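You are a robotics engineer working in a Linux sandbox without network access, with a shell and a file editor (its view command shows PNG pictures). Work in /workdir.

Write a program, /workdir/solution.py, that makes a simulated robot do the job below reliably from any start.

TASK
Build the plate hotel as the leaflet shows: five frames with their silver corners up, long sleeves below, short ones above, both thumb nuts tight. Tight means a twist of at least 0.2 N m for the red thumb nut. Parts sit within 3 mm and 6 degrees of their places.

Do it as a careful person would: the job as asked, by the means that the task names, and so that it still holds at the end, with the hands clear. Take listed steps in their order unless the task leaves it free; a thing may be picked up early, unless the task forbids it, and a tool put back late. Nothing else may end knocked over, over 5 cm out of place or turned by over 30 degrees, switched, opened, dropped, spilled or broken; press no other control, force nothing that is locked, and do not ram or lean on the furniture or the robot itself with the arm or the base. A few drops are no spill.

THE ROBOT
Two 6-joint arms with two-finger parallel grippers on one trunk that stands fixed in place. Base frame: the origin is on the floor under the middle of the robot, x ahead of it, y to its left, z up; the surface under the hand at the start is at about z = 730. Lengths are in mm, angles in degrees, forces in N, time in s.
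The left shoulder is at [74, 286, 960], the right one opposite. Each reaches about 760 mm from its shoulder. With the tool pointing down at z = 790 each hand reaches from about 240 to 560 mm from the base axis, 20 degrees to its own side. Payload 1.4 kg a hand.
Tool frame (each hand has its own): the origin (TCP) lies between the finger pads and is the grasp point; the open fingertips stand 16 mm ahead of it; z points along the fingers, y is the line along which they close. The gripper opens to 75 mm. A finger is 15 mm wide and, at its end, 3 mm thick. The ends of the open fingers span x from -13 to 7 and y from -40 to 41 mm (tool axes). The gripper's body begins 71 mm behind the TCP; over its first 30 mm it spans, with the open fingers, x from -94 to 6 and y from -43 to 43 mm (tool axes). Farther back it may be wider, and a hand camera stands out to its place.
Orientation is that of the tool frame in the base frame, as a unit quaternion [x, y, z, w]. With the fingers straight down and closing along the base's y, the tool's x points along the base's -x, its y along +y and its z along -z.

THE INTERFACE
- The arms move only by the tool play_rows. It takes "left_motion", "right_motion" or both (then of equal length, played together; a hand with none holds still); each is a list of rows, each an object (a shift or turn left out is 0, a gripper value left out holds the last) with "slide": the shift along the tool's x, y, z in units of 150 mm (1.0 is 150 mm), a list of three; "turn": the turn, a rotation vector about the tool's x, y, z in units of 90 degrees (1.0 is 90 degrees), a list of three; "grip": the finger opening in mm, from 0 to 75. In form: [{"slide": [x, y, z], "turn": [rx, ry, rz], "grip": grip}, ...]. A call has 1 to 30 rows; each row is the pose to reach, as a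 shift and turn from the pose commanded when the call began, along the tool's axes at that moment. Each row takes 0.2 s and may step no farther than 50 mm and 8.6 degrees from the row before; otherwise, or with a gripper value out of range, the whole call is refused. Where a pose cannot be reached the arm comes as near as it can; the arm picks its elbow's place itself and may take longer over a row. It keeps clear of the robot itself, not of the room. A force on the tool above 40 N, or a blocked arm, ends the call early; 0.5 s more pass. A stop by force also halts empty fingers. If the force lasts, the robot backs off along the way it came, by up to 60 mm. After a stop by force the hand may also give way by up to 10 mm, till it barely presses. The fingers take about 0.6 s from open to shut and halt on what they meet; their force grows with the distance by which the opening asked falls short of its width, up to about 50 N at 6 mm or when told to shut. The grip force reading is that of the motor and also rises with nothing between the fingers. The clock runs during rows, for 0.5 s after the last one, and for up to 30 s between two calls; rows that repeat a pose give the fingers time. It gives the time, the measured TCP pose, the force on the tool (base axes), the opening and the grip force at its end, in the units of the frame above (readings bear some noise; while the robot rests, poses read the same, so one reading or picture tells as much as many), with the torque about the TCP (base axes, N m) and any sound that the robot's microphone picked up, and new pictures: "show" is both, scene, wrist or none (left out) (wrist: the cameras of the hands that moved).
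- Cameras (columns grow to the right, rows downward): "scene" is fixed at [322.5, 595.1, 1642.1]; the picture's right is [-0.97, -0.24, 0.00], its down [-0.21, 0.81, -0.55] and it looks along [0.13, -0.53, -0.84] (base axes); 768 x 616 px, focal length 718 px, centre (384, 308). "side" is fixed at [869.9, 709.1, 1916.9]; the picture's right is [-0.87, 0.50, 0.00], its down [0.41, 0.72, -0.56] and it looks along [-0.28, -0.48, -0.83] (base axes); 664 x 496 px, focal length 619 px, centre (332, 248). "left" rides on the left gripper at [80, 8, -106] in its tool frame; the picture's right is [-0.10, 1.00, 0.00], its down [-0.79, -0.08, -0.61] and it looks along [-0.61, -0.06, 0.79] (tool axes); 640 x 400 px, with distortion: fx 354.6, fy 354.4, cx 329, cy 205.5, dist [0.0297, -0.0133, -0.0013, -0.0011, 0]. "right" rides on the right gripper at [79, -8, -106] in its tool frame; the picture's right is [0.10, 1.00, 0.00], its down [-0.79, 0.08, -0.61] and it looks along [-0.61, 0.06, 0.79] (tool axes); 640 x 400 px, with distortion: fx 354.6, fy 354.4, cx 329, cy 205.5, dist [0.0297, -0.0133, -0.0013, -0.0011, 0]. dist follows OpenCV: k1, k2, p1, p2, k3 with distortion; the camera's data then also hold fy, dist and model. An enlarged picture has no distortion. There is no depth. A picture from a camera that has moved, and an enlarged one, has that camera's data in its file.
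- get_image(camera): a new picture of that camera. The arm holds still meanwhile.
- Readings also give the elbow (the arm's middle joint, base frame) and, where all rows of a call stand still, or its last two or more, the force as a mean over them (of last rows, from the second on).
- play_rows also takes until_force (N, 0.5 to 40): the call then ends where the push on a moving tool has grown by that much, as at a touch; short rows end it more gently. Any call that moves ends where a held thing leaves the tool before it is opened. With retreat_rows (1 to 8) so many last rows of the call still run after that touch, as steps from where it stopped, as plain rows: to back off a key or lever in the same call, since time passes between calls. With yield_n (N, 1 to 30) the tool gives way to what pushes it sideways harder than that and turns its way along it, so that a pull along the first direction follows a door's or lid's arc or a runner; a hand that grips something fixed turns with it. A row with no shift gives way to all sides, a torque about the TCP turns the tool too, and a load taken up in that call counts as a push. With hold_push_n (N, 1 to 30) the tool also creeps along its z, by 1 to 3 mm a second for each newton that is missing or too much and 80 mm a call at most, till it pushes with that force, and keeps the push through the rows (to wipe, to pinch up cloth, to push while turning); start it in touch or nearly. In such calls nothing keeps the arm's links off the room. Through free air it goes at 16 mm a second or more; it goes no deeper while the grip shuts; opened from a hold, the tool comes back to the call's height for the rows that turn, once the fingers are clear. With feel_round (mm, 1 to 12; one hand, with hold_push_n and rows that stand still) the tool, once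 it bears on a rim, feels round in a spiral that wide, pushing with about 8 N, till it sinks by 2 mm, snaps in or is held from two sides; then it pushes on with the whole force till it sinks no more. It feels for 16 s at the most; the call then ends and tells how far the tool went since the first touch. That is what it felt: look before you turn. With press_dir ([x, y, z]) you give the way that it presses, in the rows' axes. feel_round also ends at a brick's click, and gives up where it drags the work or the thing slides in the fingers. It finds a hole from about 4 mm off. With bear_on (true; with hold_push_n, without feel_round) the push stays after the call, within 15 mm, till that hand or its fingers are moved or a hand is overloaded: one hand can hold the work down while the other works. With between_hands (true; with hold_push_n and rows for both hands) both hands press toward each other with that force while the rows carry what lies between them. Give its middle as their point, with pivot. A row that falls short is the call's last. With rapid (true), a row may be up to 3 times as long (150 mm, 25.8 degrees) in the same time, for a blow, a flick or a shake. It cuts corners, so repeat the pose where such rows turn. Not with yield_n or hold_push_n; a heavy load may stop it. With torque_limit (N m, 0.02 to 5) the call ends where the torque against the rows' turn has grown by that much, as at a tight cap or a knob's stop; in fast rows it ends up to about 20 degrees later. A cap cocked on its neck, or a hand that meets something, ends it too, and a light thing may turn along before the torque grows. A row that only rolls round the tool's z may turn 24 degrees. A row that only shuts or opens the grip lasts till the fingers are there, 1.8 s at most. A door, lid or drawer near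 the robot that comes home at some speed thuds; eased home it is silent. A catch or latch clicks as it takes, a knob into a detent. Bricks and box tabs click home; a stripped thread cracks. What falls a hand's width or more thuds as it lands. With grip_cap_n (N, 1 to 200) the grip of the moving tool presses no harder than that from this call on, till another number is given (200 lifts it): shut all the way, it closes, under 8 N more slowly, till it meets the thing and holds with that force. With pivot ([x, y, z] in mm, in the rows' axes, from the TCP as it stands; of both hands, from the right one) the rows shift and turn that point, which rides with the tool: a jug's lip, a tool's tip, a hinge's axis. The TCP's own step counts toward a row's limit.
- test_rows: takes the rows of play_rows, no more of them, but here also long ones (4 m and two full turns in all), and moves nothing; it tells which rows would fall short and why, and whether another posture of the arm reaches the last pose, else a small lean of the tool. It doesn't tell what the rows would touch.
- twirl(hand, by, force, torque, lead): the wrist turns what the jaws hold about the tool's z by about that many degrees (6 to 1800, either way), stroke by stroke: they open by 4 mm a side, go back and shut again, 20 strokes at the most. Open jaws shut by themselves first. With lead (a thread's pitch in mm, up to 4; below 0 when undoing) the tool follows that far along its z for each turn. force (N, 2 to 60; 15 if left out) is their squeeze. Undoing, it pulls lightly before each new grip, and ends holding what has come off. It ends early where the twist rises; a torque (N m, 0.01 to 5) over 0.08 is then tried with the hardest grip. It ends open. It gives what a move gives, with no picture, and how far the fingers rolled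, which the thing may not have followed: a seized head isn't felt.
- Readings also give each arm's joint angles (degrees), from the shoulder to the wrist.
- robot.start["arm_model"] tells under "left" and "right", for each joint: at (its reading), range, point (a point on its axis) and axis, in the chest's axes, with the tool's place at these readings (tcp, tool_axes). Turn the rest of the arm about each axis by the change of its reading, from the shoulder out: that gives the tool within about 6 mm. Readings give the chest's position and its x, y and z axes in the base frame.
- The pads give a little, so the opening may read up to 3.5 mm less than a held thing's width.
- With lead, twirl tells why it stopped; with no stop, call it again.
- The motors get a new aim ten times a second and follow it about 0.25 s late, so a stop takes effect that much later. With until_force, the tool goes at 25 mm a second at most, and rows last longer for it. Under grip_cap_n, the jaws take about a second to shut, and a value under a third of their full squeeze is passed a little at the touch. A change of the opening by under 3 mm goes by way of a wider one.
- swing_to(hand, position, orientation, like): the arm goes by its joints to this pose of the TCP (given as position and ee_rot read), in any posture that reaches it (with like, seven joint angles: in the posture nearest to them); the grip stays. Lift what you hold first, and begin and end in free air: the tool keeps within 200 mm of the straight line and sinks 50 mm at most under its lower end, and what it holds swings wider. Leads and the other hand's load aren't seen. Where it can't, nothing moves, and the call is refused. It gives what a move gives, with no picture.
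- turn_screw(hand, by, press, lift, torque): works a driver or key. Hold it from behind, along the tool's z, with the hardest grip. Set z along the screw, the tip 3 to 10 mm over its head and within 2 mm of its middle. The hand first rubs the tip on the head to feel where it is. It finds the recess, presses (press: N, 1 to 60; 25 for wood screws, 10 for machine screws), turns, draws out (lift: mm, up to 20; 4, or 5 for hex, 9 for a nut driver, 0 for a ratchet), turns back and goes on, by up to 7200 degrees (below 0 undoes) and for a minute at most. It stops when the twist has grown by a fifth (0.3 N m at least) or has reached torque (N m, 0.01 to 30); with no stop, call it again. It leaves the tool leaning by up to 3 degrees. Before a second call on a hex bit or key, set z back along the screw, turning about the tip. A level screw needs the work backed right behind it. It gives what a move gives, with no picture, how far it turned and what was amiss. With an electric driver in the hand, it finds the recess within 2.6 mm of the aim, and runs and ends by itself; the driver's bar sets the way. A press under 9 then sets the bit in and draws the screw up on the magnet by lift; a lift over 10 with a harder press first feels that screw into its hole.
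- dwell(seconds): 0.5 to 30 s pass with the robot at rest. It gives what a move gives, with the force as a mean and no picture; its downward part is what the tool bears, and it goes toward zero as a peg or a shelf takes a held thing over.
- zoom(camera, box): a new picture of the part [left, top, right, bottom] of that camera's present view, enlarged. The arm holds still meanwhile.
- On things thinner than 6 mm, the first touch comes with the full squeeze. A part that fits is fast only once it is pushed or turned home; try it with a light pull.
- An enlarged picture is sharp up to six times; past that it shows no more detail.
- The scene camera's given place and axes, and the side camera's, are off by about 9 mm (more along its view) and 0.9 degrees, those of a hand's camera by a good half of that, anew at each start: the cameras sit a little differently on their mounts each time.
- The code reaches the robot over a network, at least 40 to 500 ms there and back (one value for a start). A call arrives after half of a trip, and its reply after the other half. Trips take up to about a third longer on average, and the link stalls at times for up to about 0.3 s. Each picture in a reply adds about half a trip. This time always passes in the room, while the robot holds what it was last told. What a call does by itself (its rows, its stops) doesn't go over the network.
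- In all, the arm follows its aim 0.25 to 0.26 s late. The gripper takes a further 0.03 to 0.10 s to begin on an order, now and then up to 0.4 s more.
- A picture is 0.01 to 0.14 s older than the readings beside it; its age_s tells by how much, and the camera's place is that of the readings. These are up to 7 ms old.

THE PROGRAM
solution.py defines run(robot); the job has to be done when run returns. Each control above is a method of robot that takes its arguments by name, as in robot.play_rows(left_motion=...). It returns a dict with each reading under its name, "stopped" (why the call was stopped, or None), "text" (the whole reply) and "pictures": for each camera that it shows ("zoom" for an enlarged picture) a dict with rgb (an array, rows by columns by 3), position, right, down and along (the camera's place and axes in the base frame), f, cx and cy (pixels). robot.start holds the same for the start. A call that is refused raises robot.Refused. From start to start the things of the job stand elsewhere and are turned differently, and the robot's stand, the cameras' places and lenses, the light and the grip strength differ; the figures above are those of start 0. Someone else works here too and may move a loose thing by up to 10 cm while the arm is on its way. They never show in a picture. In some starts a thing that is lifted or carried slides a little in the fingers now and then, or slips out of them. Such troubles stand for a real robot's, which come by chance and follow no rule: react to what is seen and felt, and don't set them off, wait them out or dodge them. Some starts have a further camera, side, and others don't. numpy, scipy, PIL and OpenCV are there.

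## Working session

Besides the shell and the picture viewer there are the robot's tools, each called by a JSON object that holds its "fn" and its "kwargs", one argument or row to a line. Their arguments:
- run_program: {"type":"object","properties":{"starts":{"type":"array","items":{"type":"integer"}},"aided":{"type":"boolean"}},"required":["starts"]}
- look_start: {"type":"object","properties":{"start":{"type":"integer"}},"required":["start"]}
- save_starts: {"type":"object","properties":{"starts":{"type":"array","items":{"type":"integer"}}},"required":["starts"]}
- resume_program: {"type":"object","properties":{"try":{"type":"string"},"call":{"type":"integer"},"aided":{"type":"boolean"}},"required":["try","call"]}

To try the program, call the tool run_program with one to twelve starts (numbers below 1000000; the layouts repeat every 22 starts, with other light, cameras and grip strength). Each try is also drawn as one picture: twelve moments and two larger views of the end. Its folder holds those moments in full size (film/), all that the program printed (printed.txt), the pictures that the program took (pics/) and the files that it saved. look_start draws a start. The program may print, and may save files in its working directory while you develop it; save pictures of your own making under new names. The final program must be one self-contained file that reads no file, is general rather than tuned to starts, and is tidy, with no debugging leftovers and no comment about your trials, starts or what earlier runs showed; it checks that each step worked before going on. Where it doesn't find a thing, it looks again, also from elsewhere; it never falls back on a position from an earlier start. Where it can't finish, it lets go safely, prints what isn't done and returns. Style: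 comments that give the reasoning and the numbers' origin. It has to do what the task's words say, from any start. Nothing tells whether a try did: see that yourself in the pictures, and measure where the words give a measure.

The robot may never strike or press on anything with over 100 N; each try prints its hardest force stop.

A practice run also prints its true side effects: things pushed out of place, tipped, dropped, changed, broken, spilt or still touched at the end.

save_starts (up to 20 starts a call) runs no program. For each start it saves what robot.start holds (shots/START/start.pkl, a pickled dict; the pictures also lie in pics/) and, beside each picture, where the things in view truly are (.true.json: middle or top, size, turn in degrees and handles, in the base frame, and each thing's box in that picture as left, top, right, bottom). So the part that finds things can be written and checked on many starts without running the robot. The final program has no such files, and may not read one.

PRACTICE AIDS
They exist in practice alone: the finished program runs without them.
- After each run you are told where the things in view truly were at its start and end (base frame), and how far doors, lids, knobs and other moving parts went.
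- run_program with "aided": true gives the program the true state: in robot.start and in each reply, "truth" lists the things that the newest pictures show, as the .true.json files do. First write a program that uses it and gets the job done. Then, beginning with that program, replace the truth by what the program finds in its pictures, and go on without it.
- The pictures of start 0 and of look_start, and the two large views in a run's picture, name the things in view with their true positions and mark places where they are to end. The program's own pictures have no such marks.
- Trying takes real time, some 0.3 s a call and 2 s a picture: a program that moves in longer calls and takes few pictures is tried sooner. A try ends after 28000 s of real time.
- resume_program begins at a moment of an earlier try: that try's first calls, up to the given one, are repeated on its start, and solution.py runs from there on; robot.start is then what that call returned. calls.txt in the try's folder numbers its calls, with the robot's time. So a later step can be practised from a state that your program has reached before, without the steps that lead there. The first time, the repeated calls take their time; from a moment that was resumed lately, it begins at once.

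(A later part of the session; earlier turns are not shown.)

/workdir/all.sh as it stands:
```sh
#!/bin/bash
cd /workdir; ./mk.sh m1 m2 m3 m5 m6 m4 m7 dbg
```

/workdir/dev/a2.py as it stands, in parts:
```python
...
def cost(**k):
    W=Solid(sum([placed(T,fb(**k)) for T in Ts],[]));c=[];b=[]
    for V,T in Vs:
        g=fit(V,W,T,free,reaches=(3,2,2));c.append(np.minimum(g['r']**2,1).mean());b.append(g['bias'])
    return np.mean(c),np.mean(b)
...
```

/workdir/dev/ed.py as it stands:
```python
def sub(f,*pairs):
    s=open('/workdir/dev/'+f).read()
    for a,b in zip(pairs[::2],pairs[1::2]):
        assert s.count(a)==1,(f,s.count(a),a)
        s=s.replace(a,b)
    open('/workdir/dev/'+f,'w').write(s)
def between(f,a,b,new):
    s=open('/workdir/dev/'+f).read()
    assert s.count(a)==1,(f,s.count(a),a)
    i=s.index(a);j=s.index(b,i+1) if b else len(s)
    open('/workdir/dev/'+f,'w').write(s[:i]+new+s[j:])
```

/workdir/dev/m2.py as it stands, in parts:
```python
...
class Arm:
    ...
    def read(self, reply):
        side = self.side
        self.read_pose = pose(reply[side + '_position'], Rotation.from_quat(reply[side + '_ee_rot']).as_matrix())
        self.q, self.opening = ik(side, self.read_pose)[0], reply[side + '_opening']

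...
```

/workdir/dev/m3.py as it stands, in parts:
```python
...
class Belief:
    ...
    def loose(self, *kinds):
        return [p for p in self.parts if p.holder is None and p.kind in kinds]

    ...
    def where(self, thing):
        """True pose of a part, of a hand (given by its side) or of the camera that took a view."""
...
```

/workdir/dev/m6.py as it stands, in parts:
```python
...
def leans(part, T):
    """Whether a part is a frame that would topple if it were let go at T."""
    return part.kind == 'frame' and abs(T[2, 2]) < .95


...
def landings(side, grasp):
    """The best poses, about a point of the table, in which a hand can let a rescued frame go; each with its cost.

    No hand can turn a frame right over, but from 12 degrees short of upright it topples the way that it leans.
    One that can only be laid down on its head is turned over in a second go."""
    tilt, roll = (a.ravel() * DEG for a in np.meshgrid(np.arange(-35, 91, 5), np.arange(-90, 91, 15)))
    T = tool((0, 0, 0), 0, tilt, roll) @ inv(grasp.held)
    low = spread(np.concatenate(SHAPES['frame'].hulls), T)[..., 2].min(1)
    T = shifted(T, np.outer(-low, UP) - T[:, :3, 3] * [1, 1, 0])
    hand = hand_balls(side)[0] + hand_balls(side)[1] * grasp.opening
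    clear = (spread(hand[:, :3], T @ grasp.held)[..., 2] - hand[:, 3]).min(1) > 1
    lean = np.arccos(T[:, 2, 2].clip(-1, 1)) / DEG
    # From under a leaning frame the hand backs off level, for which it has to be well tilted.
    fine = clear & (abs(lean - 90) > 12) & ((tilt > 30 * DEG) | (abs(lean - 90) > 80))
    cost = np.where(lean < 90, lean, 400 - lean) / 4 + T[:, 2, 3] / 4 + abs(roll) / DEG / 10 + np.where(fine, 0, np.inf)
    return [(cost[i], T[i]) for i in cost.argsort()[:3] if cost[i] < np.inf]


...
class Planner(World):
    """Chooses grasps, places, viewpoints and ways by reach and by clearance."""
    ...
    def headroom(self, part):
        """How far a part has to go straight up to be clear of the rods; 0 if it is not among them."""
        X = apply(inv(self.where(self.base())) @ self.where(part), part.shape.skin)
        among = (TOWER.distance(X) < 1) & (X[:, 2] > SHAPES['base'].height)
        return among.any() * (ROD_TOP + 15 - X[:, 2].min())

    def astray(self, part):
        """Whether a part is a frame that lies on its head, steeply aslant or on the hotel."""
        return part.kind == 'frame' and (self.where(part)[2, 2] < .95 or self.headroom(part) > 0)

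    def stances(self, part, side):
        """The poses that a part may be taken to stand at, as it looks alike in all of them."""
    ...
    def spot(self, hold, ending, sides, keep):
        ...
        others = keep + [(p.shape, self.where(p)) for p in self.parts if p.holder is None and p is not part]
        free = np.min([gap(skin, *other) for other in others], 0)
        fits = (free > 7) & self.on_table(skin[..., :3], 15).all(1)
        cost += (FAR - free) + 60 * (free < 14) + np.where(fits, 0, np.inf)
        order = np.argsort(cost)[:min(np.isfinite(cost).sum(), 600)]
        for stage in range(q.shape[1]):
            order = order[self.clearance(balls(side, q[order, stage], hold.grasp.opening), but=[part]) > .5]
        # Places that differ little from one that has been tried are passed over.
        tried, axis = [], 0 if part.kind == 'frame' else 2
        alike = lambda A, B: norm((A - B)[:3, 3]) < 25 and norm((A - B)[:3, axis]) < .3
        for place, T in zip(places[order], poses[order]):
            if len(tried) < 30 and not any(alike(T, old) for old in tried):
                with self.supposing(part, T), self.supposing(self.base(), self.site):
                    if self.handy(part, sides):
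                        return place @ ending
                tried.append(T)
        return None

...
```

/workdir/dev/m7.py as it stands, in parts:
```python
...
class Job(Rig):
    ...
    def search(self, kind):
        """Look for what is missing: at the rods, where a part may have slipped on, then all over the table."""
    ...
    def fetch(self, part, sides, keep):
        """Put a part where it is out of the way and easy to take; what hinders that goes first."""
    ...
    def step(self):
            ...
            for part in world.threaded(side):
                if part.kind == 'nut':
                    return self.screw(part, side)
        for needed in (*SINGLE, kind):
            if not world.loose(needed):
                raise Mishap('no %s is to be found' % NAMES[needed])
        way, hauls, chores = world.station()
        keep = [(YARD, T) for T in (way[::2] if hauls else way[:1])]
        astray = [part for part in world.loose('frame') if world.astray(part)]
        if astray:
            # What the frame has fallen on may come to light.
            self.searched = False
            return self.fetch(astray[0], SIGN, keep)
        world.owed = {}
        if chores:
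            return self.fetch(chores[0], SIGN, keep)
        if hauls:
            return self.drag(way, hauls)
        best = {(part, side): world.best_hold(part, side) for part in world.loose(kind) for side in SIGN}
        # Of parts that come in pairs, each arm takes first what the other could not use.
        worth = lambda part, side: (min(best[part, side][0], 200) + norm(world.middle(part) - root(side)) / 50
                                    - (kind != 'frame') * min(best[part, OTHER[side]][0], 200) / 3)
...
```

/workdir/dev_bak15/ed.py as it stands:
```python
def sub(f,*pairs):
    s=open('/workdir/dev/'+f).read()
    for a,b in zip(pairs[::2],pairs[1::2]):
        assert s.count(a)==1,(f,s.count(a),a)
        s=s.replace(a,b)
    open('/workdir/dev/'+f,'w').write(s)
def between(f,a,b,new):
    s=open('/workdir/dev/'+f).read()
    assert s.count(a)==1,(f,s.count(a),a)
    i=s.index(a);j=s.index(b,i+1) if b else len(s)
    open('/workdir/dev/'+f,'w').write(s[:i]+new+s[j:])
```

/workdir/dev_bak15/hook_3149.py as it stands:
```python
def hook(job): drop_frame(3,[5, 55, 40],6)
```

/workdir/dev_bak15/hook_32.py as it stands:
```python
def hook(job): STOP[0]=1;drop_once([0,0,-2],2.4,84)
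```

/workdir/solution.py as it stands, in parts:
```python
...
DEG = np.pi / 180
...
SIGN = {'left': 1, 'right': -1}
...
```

```bash
cd /workdir/dev; cat m5.py
```

```text
# ---------------------------------------------------------------- finding things

# A grid over as much of the table as the arms can reach, at mid height of the flat parts; a frame's bar spans 4 cells.
CELL = 3.5
GROUND = np.stack(np.meshgrid(np.arange(170, 920, CELL), np.arange(-640, 600, CELL), TABLE + 7, indexing='ij'), -1)
GROUND = GROUND[:, :, 0]
# The peg plate lies across the table, right in front of the robot.
PLATE_AREA = (GROUND[..., 0] > 230) & (GROUND[..., 0] < 560) & (abs(GROUND[..., 1]) < 180)


@lru_cache(None)
def stencils(kind):
    """Yaws, and for each a flat part from above: weights that sum to 1 where it is dark, to -1 next to that."""
    shape, steps = SHAPES[kind], np.arange(-38, 39) * CELL
    X = np.stack(np.meshgrid(steps, steps, shape.height, indexing='ij'), -1)[:, :, 0]
    yaws, out = np.arange(84, 97, 2) * DEG if kind == 'plate' else np.arange(24) * np.pi / 24, []
    for yaw in yaws:
        d = shape.distance(X @ about(2, yaw))
        dark, light = d == 0, (d > 3) & (d < 18)
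        if kind == 'plate':
            dark = (d > 0) & (d < CELL)
            light = (d < 14) & ~dark
        out.append(np.float32(dark / dark.sum() - light / light.sum()))
    return yaws, out


def flat_guesses(view, eye, hidden, kind):
    """Poses at which the picture, laid onto the table, looks like a flat part of this kind."""
    X = apply(inv(eye), GROUND)
    uv = view.px(X)
    known = view.inside(uv) & (X[..., 2] > 50) & (sample(np.float32(hidden), uv) == 0)
    if known.sum() < 500:
        return []
    level = sample(view.mix('dark'), uv)
    level = np.uint8(np.where(known, level, np.percentile(level[known], 60)))
    if kind == 'plate':
        # It is hardly lighter than the table, but a thin dark seam runs round it.
        like = np.clip(cv2.morphologyEx(level, cv2.MORPH_BLACKHAT, np.ones((5, 5))) / (level + 1.) / .1, 0, 1)
    else:
        table = cv2.blur(cv2.dilate(cv2.medianBlur(level, 7), np.ones((41, 41))), (41, 41))
        like = np.clip((.75 - level / (table + 1.)) / .25, 0, 1) - .5
    yaws, masks = stencils(kind)
    scores = np.array([cv2.filter2D(np.float32(like * known), -1, mask) for mask in masks])
    best = scores.max(0)
    likely = (best > .25) & PLATE_AREA if kind == 'plate' else best > .55
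    peaks = sorted(np.argwhere(likely & (best == cv2.dilate(best, np.ones((17, 17))))), key=lambda p: -best[tuple(p)])
    return [flat(*GROUND[i, j, :2], yaws[scores[:, i, j].argmax()]) for i, j in peaks[:6]]


def blobs(view, colour):
    """Convex outlines of the patches of a colour."""
    patches = cv2.findContours(view.patches(colour), cv2.RETR_EXTERNAL, cv2.CHAIN_APPROX_NONE)[0]
    return [np.float32(cv2.convexHull(p)[:, 0]) for p in patches if cv2.contourArea(p) > 25]


def barrel_guesses(view, eye, hidden, kind, floor):
    """Resting poses that explain the patches of a small part's colour."""
    shape, found = SHAPES[kind], []
    # A sleeve is alike at both ends; a nut may also lie the other way round, or on its head.
    ring, hull = about(2, np.arange(24) * 15 * DEG), np.concatenate(shape.hulls)
    turns = np.r_[[np.eye(3)], ring[:12] @ about(1, np.pi / 2)]
    turns = np.r_[turns, turns @ about(0, np.pi)] if kind == 'nut' else turns
    for blob in blobs(view, shape.colour):
        moments = cv2.moments(blob)
        middle = np.array([moments['m10'], moments['m01']]) / moments['m00']
        ray, options = eye[:3, :3] @ view.ray(middle), []
        if ray[2] > -.2 or hidden[int(middle[1]), int(middle[0])] or not view.inside(blob, 2).all():
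            continue
        # A nut can also rest on the rims of its boss and head, at 43 degrees, but only a close view tells that.
        for R in np.r_[turns, ring @ about(1, 43 * DEG)] if kind == 'nut' and moments['m00'] > 1000 else turns:
            rise = ((shape.height / 2 * UP - hull) @ R[2]).max()
            at = lambda z: eye[:3, 3] + ray * (z + rise - eye[2, 3]) / ray[2]
            T = pose(at(floor(at(TABLE + 3))) - shape.height / 2 * R[:, 2], R)
            drawn = cv2.convexHull(np.float32(view.px(apply(inv(eye) @ T, hull))))
            common = cv2.intersectConvexConvex(drawn, blob)[0]
            options.append((common / (cv2.contourArea(drawn) + moments['m00'] - common), T))
        # Most parts stand, so standing wins a near tie; the smaller the patch, the less its shape tells.
        overlap, T = max(options, key=lambda o: o[0] + (o[1][2, 2] > .9) * (.02 + 1.5 / np.sqrt(moments['m00'])))
        if overlap > .58:
            found.append(T)
    return found


# The grid in which a frame is sought that lies anyhow, about the place under which it fell.
VOXEL = 5.
SPACE = np.stack(np.meshgrid(*(np.arange(a, b, VOXEL) for a, b in ((-240, 240), (-240, 240), (0, 290))),
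                             indexing='ij'), -1)


def swarm(votes):
    """The pose in SPACE at which a frame covers the most votes, and their mean.

    Random poses through the best cells climb the blurred votes in ever smaller steps, and the worst drop out."""
    X = np.stack(np.meshgrid(np.arange(-96, 97, 6.), np.arange(-42, 43, 6.), 0.), -1).reshape(-1, 3)
    X, random = X[SHAPES['frame'].distance(X + 9 * UP) == 0], np.random.default_rng(0)
    p = SPACE.reshape(-1, 3)[np.argsort(-votes, None)[:1500]]
    R = Rotation.from_quat(random.normal(size=(len(p), 4))).as_matrix()
    p -= np.einsum('nij,nj->ni', R, random.choice(X, len(p)))
    for reach in np.geomspace(25, 1, 12):
        blurred, best = gaussian_filter(votes, reach / VOXEL / 3), np.full(len(p), -np.inf)
        for k in range(9):
            shift, turn = random.normal(size=(2, len(p), 3)) * reach * (k > 0)
            q, Q = p + shift / 2, R @ Rotation.from_rotvec(turn / [60, 140, 140]).as_matrix()
            cells = (X @ Q.transpose(0, 2, 1) + q[:, None] - SPACE[0, 0, 0]) / VOXEL
            score = map_coordinates(blurred, cells.T, order=1, cval=votes.min()).mean(0)
            better = score > best
            p[better], R[better], best[better] = q[better], Q[better], score[better]
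        keep = np.argsort(-best)[:int(.7 * len(p))]
        p, R = p[keep], R[keep]
    return pose(p[0], R[0]) @ pose(-9 * UP), best.max()


def settle(sights, T):
    """Fit a frame to the edges in several sights at once.  Gives its pose, and the share of outline that met one."""
    # The swarm comes within some 4 mm, and is least sure of the turn about the long axis.
    S, floor = np.diag(np.square([4, 4, 4, 8 * DEG, 4 * DEG, 3 * DEG])), np.diag((10 * FLOOR) ** 2)
    for share in (1, .3, .1):
        H, g, met = np.linalg.inv(S), np.zeros(6), []
        for view, eye, hidden, _ in sights:
            fit = Fit(view, SHAPES['frame'], inv(eye) @ T, share * S + floor, hidden, True)
            met.append(fit.sharp)
            if fit.good > .5:
                damp = np.linalg.inv(np.eye(6) + fit.H @ floor)
                H, g = H + damp @ fit.H, g + damp @ (fit.H @ untwist(inv(T) @ eye @ fit.T) + fit.g)
        T = T @ twist(np.linalg.solve(H, g))
    return T, np.mean(met)


# What the leaflet lists.
KIT = {'base': 1, 'frame': 5, 'long': 4, 'short': 4, 'nut': 2}
SINGLE = ('plate', 'base')


class World(Belief):
    """The belief, kept in step with what pictures show: parts turn up, move and vanish.

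    A part gains a vote, up to two, with each picture that shows it, loses one with each that should and doesn't,
    and is forgotten at none."""

    def __init__(self, arms):
        super().__init__(arms)
        self.fallen, self.wary, self.mirages, self.owed = {}, False, [], {}

    def middle(self, part):
        return apply(self.where(part), [0, 0, part.shape.height / 2])

    def lose(self, part):
        """Note that a part has fallen, and from where, so that it may lie anyhow.

        A frame, or a part that was on a rod, is owed: the next one might be put on top of it."""
        self.forget(part)
        self.fallen[part.kind], self.wary = self.middle(part), True
        if part.kind == 'frame' or isinstance(part.holder, Part):
            self.owed[part.kind] = self.count(part.kind) + 1

    def disbelieve(self, part):
        """Forget a part that a close look didn't show.

        From afar, a nut on a rod passes for one on the table behind it, so the camera that found the part
        isn't believed again about that place."""
        self.forget(part)
        self.mirages.append((self.middle(part), part.finder))

    def count(self, kind):
        return sum(p.kind == kind for p in self.parts)

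    def missing(self):
        """The kinds of which fewer are known than there should be."""
        return [kind for kind, count in {'plate': 1, **KIT}.items() if self.count(kind) < count]

    def room(self):
        """The peg plate's place, by which the table and all around it are known; None till it is found."""
        plates = [self.where(plate) for plate in self.loose('plate')]
        return flat(*plates[0][:2, 3], wrap(yaw_of(plates[0]) + np.pi / 2, np.pi)) if plates else None

    def on_table(self, p, margin=0.):
        """The table as measured from the peg plate, less the corner in which the leaflet stands."""
        x, y, _ = np.moveaxis(apply(inv(self.room()), p), -1, 0)
        return (x > margin - 125) & (abs(y) < 490 - margin) & (x < np.where(y > -130 - margin, 335, 500) - margin)

    def floor(self, p):
        """Height of what lies under a point: the table, or the top of a flat thing."""
        return max([TABLE] + [TABLE + part.shape.height for part in self.loose(*SINGLE)
                              if (abs(apply(inv(self.where(part)), p)[:2]) < part.shape.bounds[:2, 1]).all()])

    def survey(self, view):
        """Measure all parts in a view, and look for new ones.  Gives the parts that it showed."""
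        eye, seen = self.where(view), []
        # Large near parts go first: they set the camera's pose right for the small ones.
        for part in sorted(self.parts, key=lambda p: (p.shape.colour != 'dark', norm(self.middle(p) - eye[:3, 3]))):
            if part.holder is None or part.holder in SIGN:
                fit = self.see(view, part)
                if fit.taken or fit.share > .35 and self.trace_down(view, part):
                    seen.append(part)
                    part.votes = min(part.votes + 1, 2)
                elif fit.share > .6 and seen and part.holder is None:
                    part.votes = max(part.votes - 1, 0)
        for kind in ('plate', *KIT):
            if kind not in SINGLE or not any(p in seen or p.votes == 2 for p in self.loose(kind)):
                seen += self.discover(view, kind, seen)
        self.parts = [p for p in self.parts if p.votes > 0 or p.kind in SINGLE]
        return seen

    def trace_down(self, view, part):
        """Whether a loose part is seen near where it was believed to be: a flat one may have been pushed,
        a small one may lean on an edge.

        Seen at under 22 degrees, dark parts run into each other, and a wide search would take one edge for another."""
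        line, small = self.where(view)[:3, 3] - self.where(part)[:3, 3], isinstance(part.shape, Barrel)
        if part.holder is not None or part.kind == 'plate' or not small and line[2] < np.sin(22 * DEG) * norm(line):
            return False
        before = self.P.copy()
        self.loosen(part, *((3, 2, 3, 12) if small else (12, .5, 7, .05)))
        seen = self.see(view, part, .75).taken
        self.P = self.P if seen else before
        return seen

    def discover(self, view, kind, seen):
        """Add the parts of a kind that a view shows besides those seen; each replaces what was thought to be there."""
        eye, found, small = self.where(view), [], isinstance(SHAPES[kind], Barrel)
        known = [p for p in self.parts if p.kind != 'plate' and (p in seen or p.holder is not None)]
        hidden = np.isfinite(self.depths(view, [p for p in known if p.shape.colour == SHAPES[kind].colour]))
        # A part that has fallen may have come to rest on another, higher and aslant.
        up, tilt = (6, 10 if small else 4) if kind in self.fallen else (1.5, 1.5) if small else (.1, .05)

        def replaced(old, T):
            if old in known + found or old.kind in SINGLE:
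                return old.kind == kind and kind in SINGLE
            return isinstance(old.shape, Barrel) == small and norm(self.middle(old) - T[:3, 3]) < (20 if small else 70)

        sight = view, eye, hidden, kind
        for T in barrel_guesses(*sight, self.floor) if small else flat_guesses(*sight):
            if self.room() is not None and not self.on_table(T[:3, 3], -25):
                continue
            if any(norm(T[:3, 3] - place) < 35 and norm(eye[:3, 3] - finder) < 40 for place, finder in self.mirages):
                continue
            part, before = Part(kind, eye[:3, 3]), self.parts
            self.parts = [old for old in before if not replaced(old, T)]
            self.put(part, T, (40, up, 10, tilt))
            if not self.see(view, part, .72, self.doubt(part, 4, max(up, 1), 4, max(tilt, 1))).taken:
                self.parts = before
            elif kind in SINGLE:
                self.restack(part)
                return [part]
            else:
                found.append(part)
        return found

    def restack(self, base):
        """What was stacked on a base that has been found anew goes with it, each part on the rod that it was on."""
        for part in self.stack() if base.kind == 'base' else ():
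            if self.where(base)[:3, 0] @ self.where(part.holder)[:3, 0] < 0:
                part.rest = pose(R=about(2, np.pi)) @ part.rest
            part.holder = base

    def stack(self):
        """The parts on the rods, from the base up."""
        return [p for p in self.parts if isinstance(p.holder, Part)]

    def turned_over(self, view, part):
        """Whether a view fits a part clearly better the other way up; if so, that is believed from now on."""
        T, hidden = self.relation(view, part)[0], self.cover(view, part)
        same, other = (Fit(view, part.shape, T @ turn, self.doubt(part, 3, 1.5, 2, 1.5), hidden, True).sharp
                       for turn in (np.eye(4), upturned(part.kind)))
        say('  way up', part.kind, same, other)  # DEV
        if other > same + .06:
            self.put(part, self.where(part) @ upturned(part.kind), (5, 2, 2, 2))
        return other > same + .06

    def sight(self, view):
        """A view with its place, what hides things in it, and each pixel's vote on whether an unknown frame is there:
        1 if dark, -2 if light, 0 if a known thing covers it."""
        known = np.isfinite(self.depths(view, [p for p in self.parts if p.kind != 'plate']))
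        level = view.mix('dark') / np.percentile(view.mix('dark')[~known], 70)
        vote = np.where(known, 0, 3 * np.clip((.6 - level) / .2, 0, 1) - 2)
        return view, self.where(view), self.cover(view, None), np.float32(vote)

    def fallen_frame(self, sights):
        """The pose of a frame that these sights show besides the known parts, in any attitude; or None."""
        under = np.r_[self.fallen['frame'][:2], TABLE]
        grid, votes = SPACE + under, 0
        for view, eye, _, vote in sights:
            X = apply(inv(eye), grid)
            uv = view.px(X)
            votes = votes + sample(vote, uv) * (view.inside(uv) & (X[..., 2] > 50)) / len(sights)
        # The floor and the leaflet's print are dark too, and no frame can be inside another part.
        free = (votes > -.5) & self.on_table(grid) & self.on_table(grid + [45, 0, 0])
        for part in self.loose('base', 'frame') + self.stack():
            free[free] = part.shape.distance(apply(inv(self.where(part)), grid[free])) > 0
        T, vote = swarm(np.where(free, votes, -.5))
        say('  swarm', vote, T[:3, 3] + under, T[:3, 2])  # DEV
        # Shadows and ill-fitting outlines give up to 0.05; a frame that mostly lies on other dark parts, 0.18.
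        if vote < .1:
            return None
        fits = [settle(sights, shifted(T, under) @ turn) for turn in (np.eye(4), upturned('frame'))]
        say('  settled', [(apply(T, 9 * UP), yaw_of(T) / DEG, np.arccos(T[2, 2]) / DEG, met) for T, met in fits])  # DEV
        return max(fits, key=lambda fit: fit[1])[0]
```

```bash
cd /workdir/dev; cat dbg.py; cat dry.py
```

```text
import pickle,time,os
np.set_printoptions(precision=2,suppress=True,linewidth=220,legacy='1.25')
LOG=[];NPIC=[0];FITS=[];TRUTH=[];NOW=[0];T0=time.process_time()
OUT=[None]
def say(*a):
    if OUT[0] is None: OUT[0]=open('say.txt','w')
    print('%6.1f'%NOW[0],*[round(float(x),2) if isinstance(x,(float,np.floating)) else x for x in a],file=OUT[0],flush=True)
def log(rig):
    NOW[0]=rig.reply['t']
    LOG.append(dict(t=rig.reply['t'],stopped=rig.reply['stopped'],**{s:dict(q=a.q,cmd=a.command,way=a.way,lead=a.lead(a.q),open=a.opening,load=a.load,moved=a.moved,F=rig.reply[s+'_ft_force'],M=rig.reply[s+'_wrist_torque']) for s,a in rig.arms.items()}))
    txt=rig.reply['text']
    for w in ('thud','crack','click','short','Sound','sound'):
        if w in txt: say('  TEXT',txt[max(0,txt.find(w)-60):txt.find(w)+140].replace('\n',' | '));break
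def finish(job):
    pickle.dump(LOG,open('log.pkl','wb'));say('END cpu',time.process_time()-T0);print('stack',len(job.world.stack()),'tight',job.tight,'t',job.reply['t'])
KIND={'hotel base':'base','plate frame':'frame','long sleeve':'long','short sleeve':'short','red thumb nut':'nut'}
HALFH={'base':107,'frame':9,'long':20,'short':12,'nut':8,'plate':3}
def show(rig,view,name=''):
    B=rig.world
    txt=' '.join('%s%s%.2f/%.2f'%('rod' if isinstance(f,RodFit) else p.kind[:2],'' if f.taken else '!',f.good,f.share) for p,f in FITS if f.share>.15 and (name or p.holder in SIGN or not f.taken))
    draw(B,view,view.camera+name)
    if TRUTH and (name or view.camera in SIGN):
        for k,e,t in compare(B,TRUTH,True)[0]:
            if e is not None and (k=='base' or t['centre'][2]>775): txt+=' |%s %s'%(k,e)
    say('    pic',NPIC[0],view.camera,name,txt)
def draw(B,view,name=None,hulls=False,save=True):
    im=cv2.resize((255*(view.rgb/255.)**.7).astype(np.uint8),None,fx=2,fy=2,interpolation=cv2.INTER_CUBIC)
    if hulls: im[cv2.resize(np.uint8(np.isfinite(B.depths(view,[]))),None,fx=2,fy=2)>0,0]=200
    for p,f in FITS:
        if not hasattr(f,'trace'): continue
        uv=f.trace.uv if hasattr(f,'rod') else view.px(apply(f.T,f.trace.X))
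        for u,m in zip(uv,f.met): cv2.circle(im,tuple(int(v) for v in (u*2+.5)*16),16,((0,255,0) if f.taken else (255,160,0)) if m else (255,0,0),-1,cv2.LINE_AA,4)
        cv2.putText(im,'%s %.2f/%.2f'%(p.kind[:2],f.good,f.share),tuple(int(v) for v in uv.mean(0)*2+[12,-12]),0,.5,(255,0,255),1,cv2.LINE_AA)
    FITS.clear()
    if save: NPIC[0]+=1;cv2.imwrite('d%03d_%s.jpg'%(NPIC[0],name or view.camera),im[...,::-1],[cv2.IMWRITE_JPEG_QUALITY,75])
    return im
def compare(B,truth,held=False):
    """match parts to truth; returns text"""
    out=[];left=[p for p in B.parts if not held or p.kind=='base' or p.holder in SIGN]
    for t in truth:
        k=KIND.get(t['name']);L=[p for p in left if p.kind==k]
        d=lambda p:apply(B.where(p),[0,0,HALFH[k]])-t['centre']
        p=min(L,key=lambda p:norm(d(p))) if L else None
        if p is None or norm(d(p))>(15 if held else 40): out.append((k,None,t));continue
        left.remove(p);T=B.where(p)
        out.append((k,np.r_[d(p),wrap(yaw_of(T)/DEG-t['yaw'],180) if k in('frame','base') else np.arccos(abs(T[2,2]))/DEG-t['tilt']],t))
    return out,[p for p in left if p.kind!='plate']

import sys,types,copy
CALLS=[0];STOP=[99]
class counted:
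    def __init__(s,r): s.r=r
    def __getattr__(s,n):
        v=getattr(s.r,n)
        if n in('start','Refused'): return v
        def f(**k):
            CALLS[0]+=1;return v(**k)
        return f
def nut_truth(job,side):
    if not TRUTH or not os.path.exists('/workdir/dev/nuttruth'): return ''
    r=job.robot.get_image(camera=side);t=[t for t in r.get('truth') or [] if 'nut' in t['name'] and t['centre'][2]>900]
    return [(x['centre'][2],x['yaw']) for x in t]
def my_start(): return os.getcwd().split('start')[-1].split('_')[0]
def as_module():
    m=types.ModuleType('sol');m.__dict__.update(globals());sys.modules['sol']=m
    for c in list(globals().values()):
        if isinstance(c,type) and c.__name__ in('Arm','Planner','Part','View','Slab','Barrel','Hold','Grasp'): c.__module__='sol'
def keep_state(job,fine):
    if job.robot.__class__.__name__!='counted': return
    as_module();d={k:v for k,v in vars(job).items() if k not in('robot','reply')}
    d['views']={k:copy.copy(v) for k,v in job.views.items()}
    for v in d['views'].values(): v.rgb,v.mixes=None,{}
    say('STATE',CALLS[0],len(job.world.stack()),fine)
    pickle.dump((d,CALLS[0],fine),open('state_%d.pkl'%CALLS[0],'wb'))
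    if len(job.world.stack())>=STOP[0] or os.path.exists('/workdir/dev/stop') or os.path.exists('stop'): raise SystemExit
def restore(job):
    if not job.reply['t']>0: return False
    as_module();d,CALLS[0],job.was_fine=pickle.load(open(dict(l.split() for l in open('/workdir/dev/resume.txt'))[my_start()],'rb'));vars(job).update(d)
    job.note(job.reply);NOW[0]=job.reply['t']
    for p in job.world.parts: p.shape=SHAPES[p.kind]
    vars(job.world).setdefault('wary',False);job.world.failed_holds=[];job.hold=job.hold
    return True
def hooked(job):
    f='/workdir/dev/hook_%s.py'%my_start()
    if os.path.exists(f): exec(open(f).read(),globals());hook(job)
def drop_once(offset,yaw=0.,about_x=0.):
    old=Job.drop_on
    def f(self,side,holes,tips):
        Job.drop_on=old;w=self.world;T=w.where(w.held(side))
        self.go(side,self.placing(side,T@pose([about_x,0,0],about(2,yaw*DEG))@pose([-about_x,0,0])@pose(offset)),5)
        self.grip([side],self.arms[side].opening+20);self.rise(side,30,15);self.grip([side],0);say('INJECTED');raise Mishap('injected drop')
    Job.drop_on=f
def resumed(job):
    if not job.was_fine: job.recover()
def drop_frame(N,offset,yaw=0.,collect=True):
    """let the frame after N stacked parts go at an offset (room axes, y toward the hand's side) from over the rods"""
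    old=Job.thread
    def thread(self,side,grasp):
        w=self.world;part=w.held(side)
        if part.kind!='frame' or len(w.stack())<N: return old(self,side,grasp)
        Job.thread=old;held=inv(w.where(part))@w.where(side)
        T=shifted(w.seat('frame',side,ROD_TOP)@pose(R=about(2,yaw*DEG)),np.array(offset)*[1,SIGN[side],1])
        self.travel(side,ik(side,shifted(T,12*UP)@held)[0]);self.go(side,T@held,8)
        fell=w.middle(part);self.grip([side],75);self.grip([side],0);say('INJECTED',side,fell)
        if not collect: raise Mishap('injected drop')
        self.recover();shots=[]
        def shot(view,name=None):
            self.survey(view.camera,view) if not name else None
            shots.append((name or view.camera,copy.deepcopy(view),copy.deepcopy(w),list(TRUTH)));shots[-1][1].mixes={}
        points=np.r_[fell[:2],TABLE]+corners(-80,80,-80,80,0,100)
        for c in set(self.views)-set(SIGN): shot(self.look(c));shot(self.zoom(c,points,110),c+'zoom')
        for c in SIGN:
            self.travel(c,self.posture(c,LOOKOUTS[1]),grip=75);shot(self.look(c))
            for _ in range(3):
                try: self.travel(c,w.viewpoint(c,points,w.joints(OTHER[c])),grip=75)
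                except Mishap as e: say(e);break
                w.distrust(c);w.distrust(c);shot(self.look(c))
            self.park(c)
        as_module();pickle.dump((fell,shots),open('shots.pkl','wb'));raise SystemExit
    Job.thread=thread
"""offline dry run: perfect arms, perfect belief"""
from env import *
import io,contextlib
g=build('m1','m2','m3','m5','m6','m4','m7','dbg');globals().update(g)
from lay import layout
g['show']=lambda *a:None
PLATE=[(409,30),(410,30),(410,30),(360,-70),(460,-20),(409,30),(360,30),(409,30),(410,30),(310,30),(409,-20),(360,-20),(409,30),(410,-70),(409,30),(409,30),(410,30),(360,-20),(360,30),(409,-70),(409,-20),(310,30)]
class F: taken=True
class Dry(Job):
    def __init__(s,n,seed=0):
        st=start(n)
        class R: start=st;Refused=KeyboardInterrupt
        super().__init__(R);w=s.world;s.rows=0;s.ev=[];s.worst=99;w.turned_over=lambda *a:False;s.tw=0
        w.see=w.see_rod=lambda *a,**k:F;w.see_fingers=lambda v:F;w.survey=lambda v:list(w.parts);w.slack=lambda side,q:0*q
        w.put(Part('plate'),flat(*PLATE[n%22],np.pi/2),(0,));rng=np.random.default_rng(seed)
        L=layout(n%22);mv=rng.integers(len(L)) if seed else -1
        for i,t in enumerate(L):
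            k=KIND[t['name']];c=np.array(t['centre'],float)
            R_=about(2,t['yaw']*DEG)
            if t['tilt']>45: R_=about(2,LY[n%22]*DEG)@about(1,np.pi/2)
            if k=='nut' and NUT: rng2=np.random.default_rng(n+i+NUT[0]);pit=rng2.choice([90,180]);R_=about(2,rng2.uniform(0,7))@about(1,pit*DEG);c[2]+=5.6*(pit==90);s.ev.append('[nut%d]'%pit)
            p=Part(k);w.put(p,pose(c-R_[:,2]*HALFH[k],R_),(0,))
            if i==mv: moved=p
        s.ready=False;w.forget=lambda p:None
        if 'OVER' in os.environ:
            for p in w.loose('frame')[:2]: w.put(p,w.where(p)@upturned('frame'),(0,))
        if 'SHIFT' in os.environ:
            for p in w.parts: w.put(p,shifted(w.where(p),np.r_[eval(os.environ['SHIFT']),0]),(0,))
        if seed:
            for _ in range(200):
                a=rng.uniform(0,7);T=shifted(w.where(moved),rng.uniform(50,100)*np.array([np.cos(a),np.sin(a),0]));T[2,3]-=w.floor(w.middle(moved))-TABLE if moved.kind!='base' else 0
                if w.on_table(apply(T,moved.shape.skin),15).all() and all(gap(spread(moved.shape.skin,T[None]),TOWER if o.kind=='base' else o.shape,w.where(o))[0]>12 and (moved.kind!='base' or gap(spread(o.shape.skin,w.where(o)[None]),TOWER,T)[0]>12) for o in w.parts if o is not moved) and min(bearing(x,T[:3,3])[0] for x in SIGN)<max(690,min(bearing(x,w.where(moved)[:3,3])[0] for x in SIGN)):
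                    w.put(moved,T,(0,));s.ev.append('[%s>%d,%d]'%(moved.kind,*T[:2,3]));break
    def get_ready(s):
        s.park(*SIGN)
        for side in SIGN:
            for place in LOOKOUTS: s.look_from(side,place)
            s.park(side)
    def attempt(s,a):
        ok=super().attempt(a)
        if not ok:
            s.ev.append('!')
            if s.ev.count('!')>4: raise SystemExit
        return ok
    def turn(s,side,held,foot,a,b,**o):
        super().turn(side,held,foot,a,b,**o);s.reply={**s.reply,side+'_wrist_torque':[0,0,.4*(s.arms[side].opening<30 and foot<202.1)]}
    def screw(s,nut,side): s.width=27.2;super().screw(nut,side)
    def take_charge(s,side): s.arms[side].astray=False
    def look(s,c): return s.views[c]
    def zoom(s,c,*a): return s.views[c]
    def follow(s,paths,grip=None,free=True,**o):
        for side,p in paths.items():
            p=np.array(p);s.rows+=len(p)+4
            if (p<LOW).any() or (p>HIGH).any(): say('LIMIT',side,(p.min(0)/DEG,p.max(0)/DEG));s.ev.append('LIMIT')
            s.arms[side].q=s.arms[side].command=p[-1]
            if grip is not None: s.arms[side].opening=grip
        NOW[0]=s.rows*.2
    def grip(s,sides,opening,**o):
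        for side in sides: s.arms[side].opening=opening or s.width
    def jiggle(s,*a): pass
    def lower(s,*a): pass
    def nudge(s,side,step): s.arms[side].q=s.arms[side].q+step
    def take(s,h,*a): s.width=h.grasp.width;s.ev.append('%s%s%d'%(h.side[0].upper(),h.part.kind[0],round(np.arccos(-(h.stance@h.grasp.coming)[2,2])/DEG)));super().take(h,*a)
    def set_down(s,*a): s.ev[-1]='('+s.ev[-1]+')';super().set_down(*a)
    def drag(s,way,h): T=way[-1];s.width=8;s.ev.append('BASE%d,%d,%d@%d,%d'%(*T[:2,3],yaw_of(T)/DEG,h[0].pad[2],h[1].pad[2]));super().drag(way,h)
NUT=[int(os.environ['NUT'])] if 'NUT' in os.environ else []
LY={0:0,1:0,6:0,12:0}
def lying_yaws():
    for n in LY:
        s=start(n+22 if n==12 else n);arms={k:Arm(k,s) for k in SIGN};B=World(arms);V={k:View(k,p) for k,p in s['pictures'].items()}
        for k in SIGN: B.mounts[k]=inv(arms[k].read_pose)@V[k].given;B.see_fingers(V[k])
        for k in ('scene','side','left','right'):
            if k in V: B.survey(V[k])
        print(n,[(p.kind,np.arctan2(*B.where(p)[1::-1,2])/DEG) for p in B.parts if abs(B.where(p)[2,2])<.7])
if __name__=='__main__':
    if sys.argv[1]=='y': lying_yaws();sys.exit()
    for a in sys.argv[1:]:
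        n,seed=(list(map(int,a.split(':')))+[0])[:2];g['OUT'][0]=open('/tmp/dry_%s.txt'%a,'w');t0=time.time();j=Dry(n,seed);buf=io.StringIO()
        try:
            with contextlib.redirect_stdout(buf): j.build()
        except SystemExit: pass
        print(a,'OK' if len(j.tight)==2 else 'FAIL',' '.join(set(l.split(':')[1] for l in buf.getvalue().splitlines())),'%ds cpu%d'%(j.rows*.2,time.time()-t0),' '.join(j.ev),flush=True)
```

```bash
cd /workdir/dev; export OMP_NUM_THREADS=1; cat > /tmp/e.py <<'E'
from ed import *
sub('m7.py',"""        astray = [part for part in world.loose('frame') if world.astray(part)]
        if astray:
            # What the frame has fallen on may come to light.
            self.searched = False
            return self.fetch(astray[0], SIGN, keep)
""","""        for part in world.loose('frame'):
            # A frame that only lies on its head can wait till there is more room on the table.
            if world.headroom(part) > 0 or leans(part, world.where(part)):
                # What the frame has fallen on may come to light.
                self.searched = False
                return self.fetch(part, SIGN, keep)
""")
sub('m6.py',"""        tried, axis = [], 0 if part.kind == 'frame' else 2
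""","""        tried, axis = [], 0 if part.kind == 'frame' else 2
        if resting[2, 2] < -.7 and part.kind == 'frame':
            tried = list(self.stances(part, side))
""")
sub('m6.py',"""    cost = np.where(lean < 90, lean, 400 - lean) / 4 + T[:, 2, 3] / 4 + abs(roll) / DEG / 10 + np.where(fine, 0, np.inf)
    return [(cost[i], T[i]) for i in cost.argsort()[:3] if cost[i] < np.inf]""","""    cost = np.where(lean < 90, lean, 400 - lean) / 4 + T[:, 2, 3] / 4 + abs(roll) / DEG / 10
    return [(cost[i], T[i]) for i in cost.argsort() if fine[i]][:3]""")
E
python3 /tmp/e.py
for f in hook_3*.py; do echo $f; cat $f; done | paste - - | grep -v hook_32.py
(OVER=1 timeout 400 python3 dry.py 14 > /tmp/o14.txt 2>&1 &); OVER=1 timeout 300 python3 dry.py 5 ; cat /tmp/o14.txt
```

```text
hook_3083.py	def hook(job): drop_frame(0,[5, 2, 14],0)
hook_3088.py	def hook(job): drop_frame(0,[-6, -3, 20],1)
hook_3090.py	def hook(job): drop_frame(0,[-35, 40, 35],8)
hook_3105.py	def hook(job): drop_frame(0,[10, 70, 45],-10)
hook_3110.py	def hook(job): drop_frame(0,[-4, -5, 12],-2)
hook_3112.py	def hook(job): drop_frame(0,[-15, 20, 30],5)
hook_3127.py	def hook(job): drop_frame(3,[6, 3, 16],0)
hook_3132.py	def hook(job): drop_frame(3,[-40, 30, 35],-8)
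hook_3134.py	def hook(job): drop_frame(3,[-5, 4, 14],1)
hook_3149.py	def hook(job): drop_frame(3,[5, 55, 40],6)
hook_3154.py	def hook(job): drop_frame(6,[-6, -2, 16],0)
hook_3156.py	def hook(job): drop_frame(6,[-25, 35, 30],10)
5 FAIL  533s cpu107 (Lf35) (Lf20) (Rf45) (Rf50) (Rf50) (Rf50) (Rf50) (Rf50) (Rf50) (Rf50) (Rf50) (Rf50) (Rf50) (Rf50) (Rf50) (Rf50) (Rf50) (Rf50) (Rf50) (Rf50) (Rf50) (Rf50) (Rf50) (Rf50) (Rf50) (Rf50) (Rf50) (Rf50) (Rf50) (Rf50) (Rf50) (Rf50)
Traceback (most recent call last):
  File "/tmp/e.py", line 1, in <module>
    from ed import *
ModuleNotFoundError: No module named 'ed'
```

```bash
cd /workdir/dev; export OMP_NUM_THREADS=1; pkill -f dry.py; PYTHONPATH=. python3 /tmp/e.py
(OVER=1 timeout 300 python3 dry.py 14 > /tmp/o14.txt 2>&1 &); OVER=1 timeout 300 python3 dry.py 5 ; cat /tmp/o14.txt; grep -a "fetch to\|take" /tmp/dry_5.txt | head -30
```

```text
5 OK  1336s cpu37 BASE519,30,-89@90,90 Lf40 Rl38 Ll38 Lf40 Rl38 Ll38 Rf40 Rs38 Ls38 (Lf35) (Lf20) Lf40 Rs38 Ls38 (Rf45) (Rf20) Rf40 Rn38 Ln38
  91.2 take frame left [371. 294. 730.] cost 7.95 tilt 40.0 width 47 pitch 0 thread 65.0
 121.2 take long right [ 335. -357.  730.] cost 4.52 tilt 38.0 width 18.0 pitch 0 thread 36.0
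 154.0 take long left [355. 148. 730.] cost 2.6 tilt 38.0 width 18.0 pitch 0 thread 36.0
 184.4 take frame left [503. 278. 730.] cost 6.87 tilt 40.0 width 47 pitch 0 thread 65.0
 214.2 take long right [445. -89. 730.] cost 1.96 tilt 38.0 width 18.0 pitch 0 thread 36.0
 244.0 take long left [ 309. -244.  730.] cost 3.9 tilt 38.0 width 18.0 pitch 0 thread 36.0
 275.0 take frame right [ 536. -202.  730.] cost 6.69 tilt 40.0 width 47 pitch 0 thread 65.0
 303.8 take short right [ 371. -267.  730.] cost 2.97 tilt 38.0 width 18.0 pitch 0 thread 36.0
 334.2 take short left [331. -14. 730.] cost 2.01 tilt 38.0 width 18.0 pitch 0 thread 36.0
 361.8 fetch to [480. 300. 748.] -90.0 180.0
 361.8 take frame left [634. 279. 748.] cost 6.71 tilt 35.0 width 47 pitch 180 rescue 65.0
 383.8 fetch to [620.   340.   806.97] -72.24 76.0
 383.8 take frame left [480. 300. 748.] cost 16.24 tilt 20.0 width 16 pitch 180 rescue 34.0
 411.0 take frame left [572.26 311.8  730.  ] cost 7.69 tilt 40.0 width 47 pitch 0 thread 65.0
 436.6 take short right [ 425. -195.  730.] cost 2.15 tilt 38.0 width 18.0 pitch 0 thread 36.0
 464.6 take short left [ 353. -157.  730.] cost 2.39 tilt 38.0 width 18.0 pitch 0 thread 36.0
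 492.6 fetch to [ 460. -240.  748.] -90.0 180.0
 492.6 take frame right [ 682. -233.  748.] cost 7.89 tilt 45.0 width 47 pitch 180 rescue 65.0
 515.2 fetch to [ 620.   -240.    806.97] -92.76 76.0
 515.2 take frame right [ 460. -240.  748.] cost 16.14 tilt 20.0 width 16 pitch 180 rescue 34.0
 543.0 take frame right [ 566.58 -225.12  730.  ] cost 8.14 tilt 40.0 width 47 pitch 0 thread 65.0
 566.8 take nut right [ 513. -352.  730.] cost 2.28 tilt 38.0 width 27.2 pitch 0 thread 45.2
 957.8 take nut left [356. -83. 730.] cost 7.22 tilt 38.0 width 27.2 pitch 0 thread 45.2
```

```bash
cd /workdir/dev; export OMP_NUM_THREADS=1; cat /tmp/o14.txt
cat >> dbg.py <<'E'
def eager():
    old=Planner.station
    def station(self):
        way,hauls,chores=old(self)
        return way,hauls,[p for p in self.loose('frame') if self.astray(p)]+chores
    Planner.station=station
E
python3 - <<'E'
import re
for n in (3083,3088,3090,3105,3110,3112,3127,3132,3134,3149,3154,3156):
    s=open('hook_%d.py'%n).read().strip()
    N=int(re.search(r'drop_frame\((\d+)',s).group(1))
    open('hook_%d.py'%n,'w').write(s[:-1]+',False);eager();STOP[0]=%d\n'%(N+1))
open('hook_2205.py','w').write('def hook(job): eager();STOP[0]=1\n')
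E
cat hook_3149.py; cd ..; ./all.sh; ls dev/stop
```

```text
14 OK  1361s cpu38 BASE554,0,-89@90,90 Lf40 Rl38 Ll38 Lf40 Rl38 Ll38 Rf40 Rs38 Ls38 (Lf45) (Lf20) Lf40 Rs38 Ls38 (Rf50) (Rf20) Rf40 Rn38 Ln38
def hook(job): drop_frame(3,[5, 55, 40],6,False);eager();STOP[0]=4
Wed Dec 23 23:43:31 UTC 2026ls: cannot access 'dev/stop': No such file or directory
```

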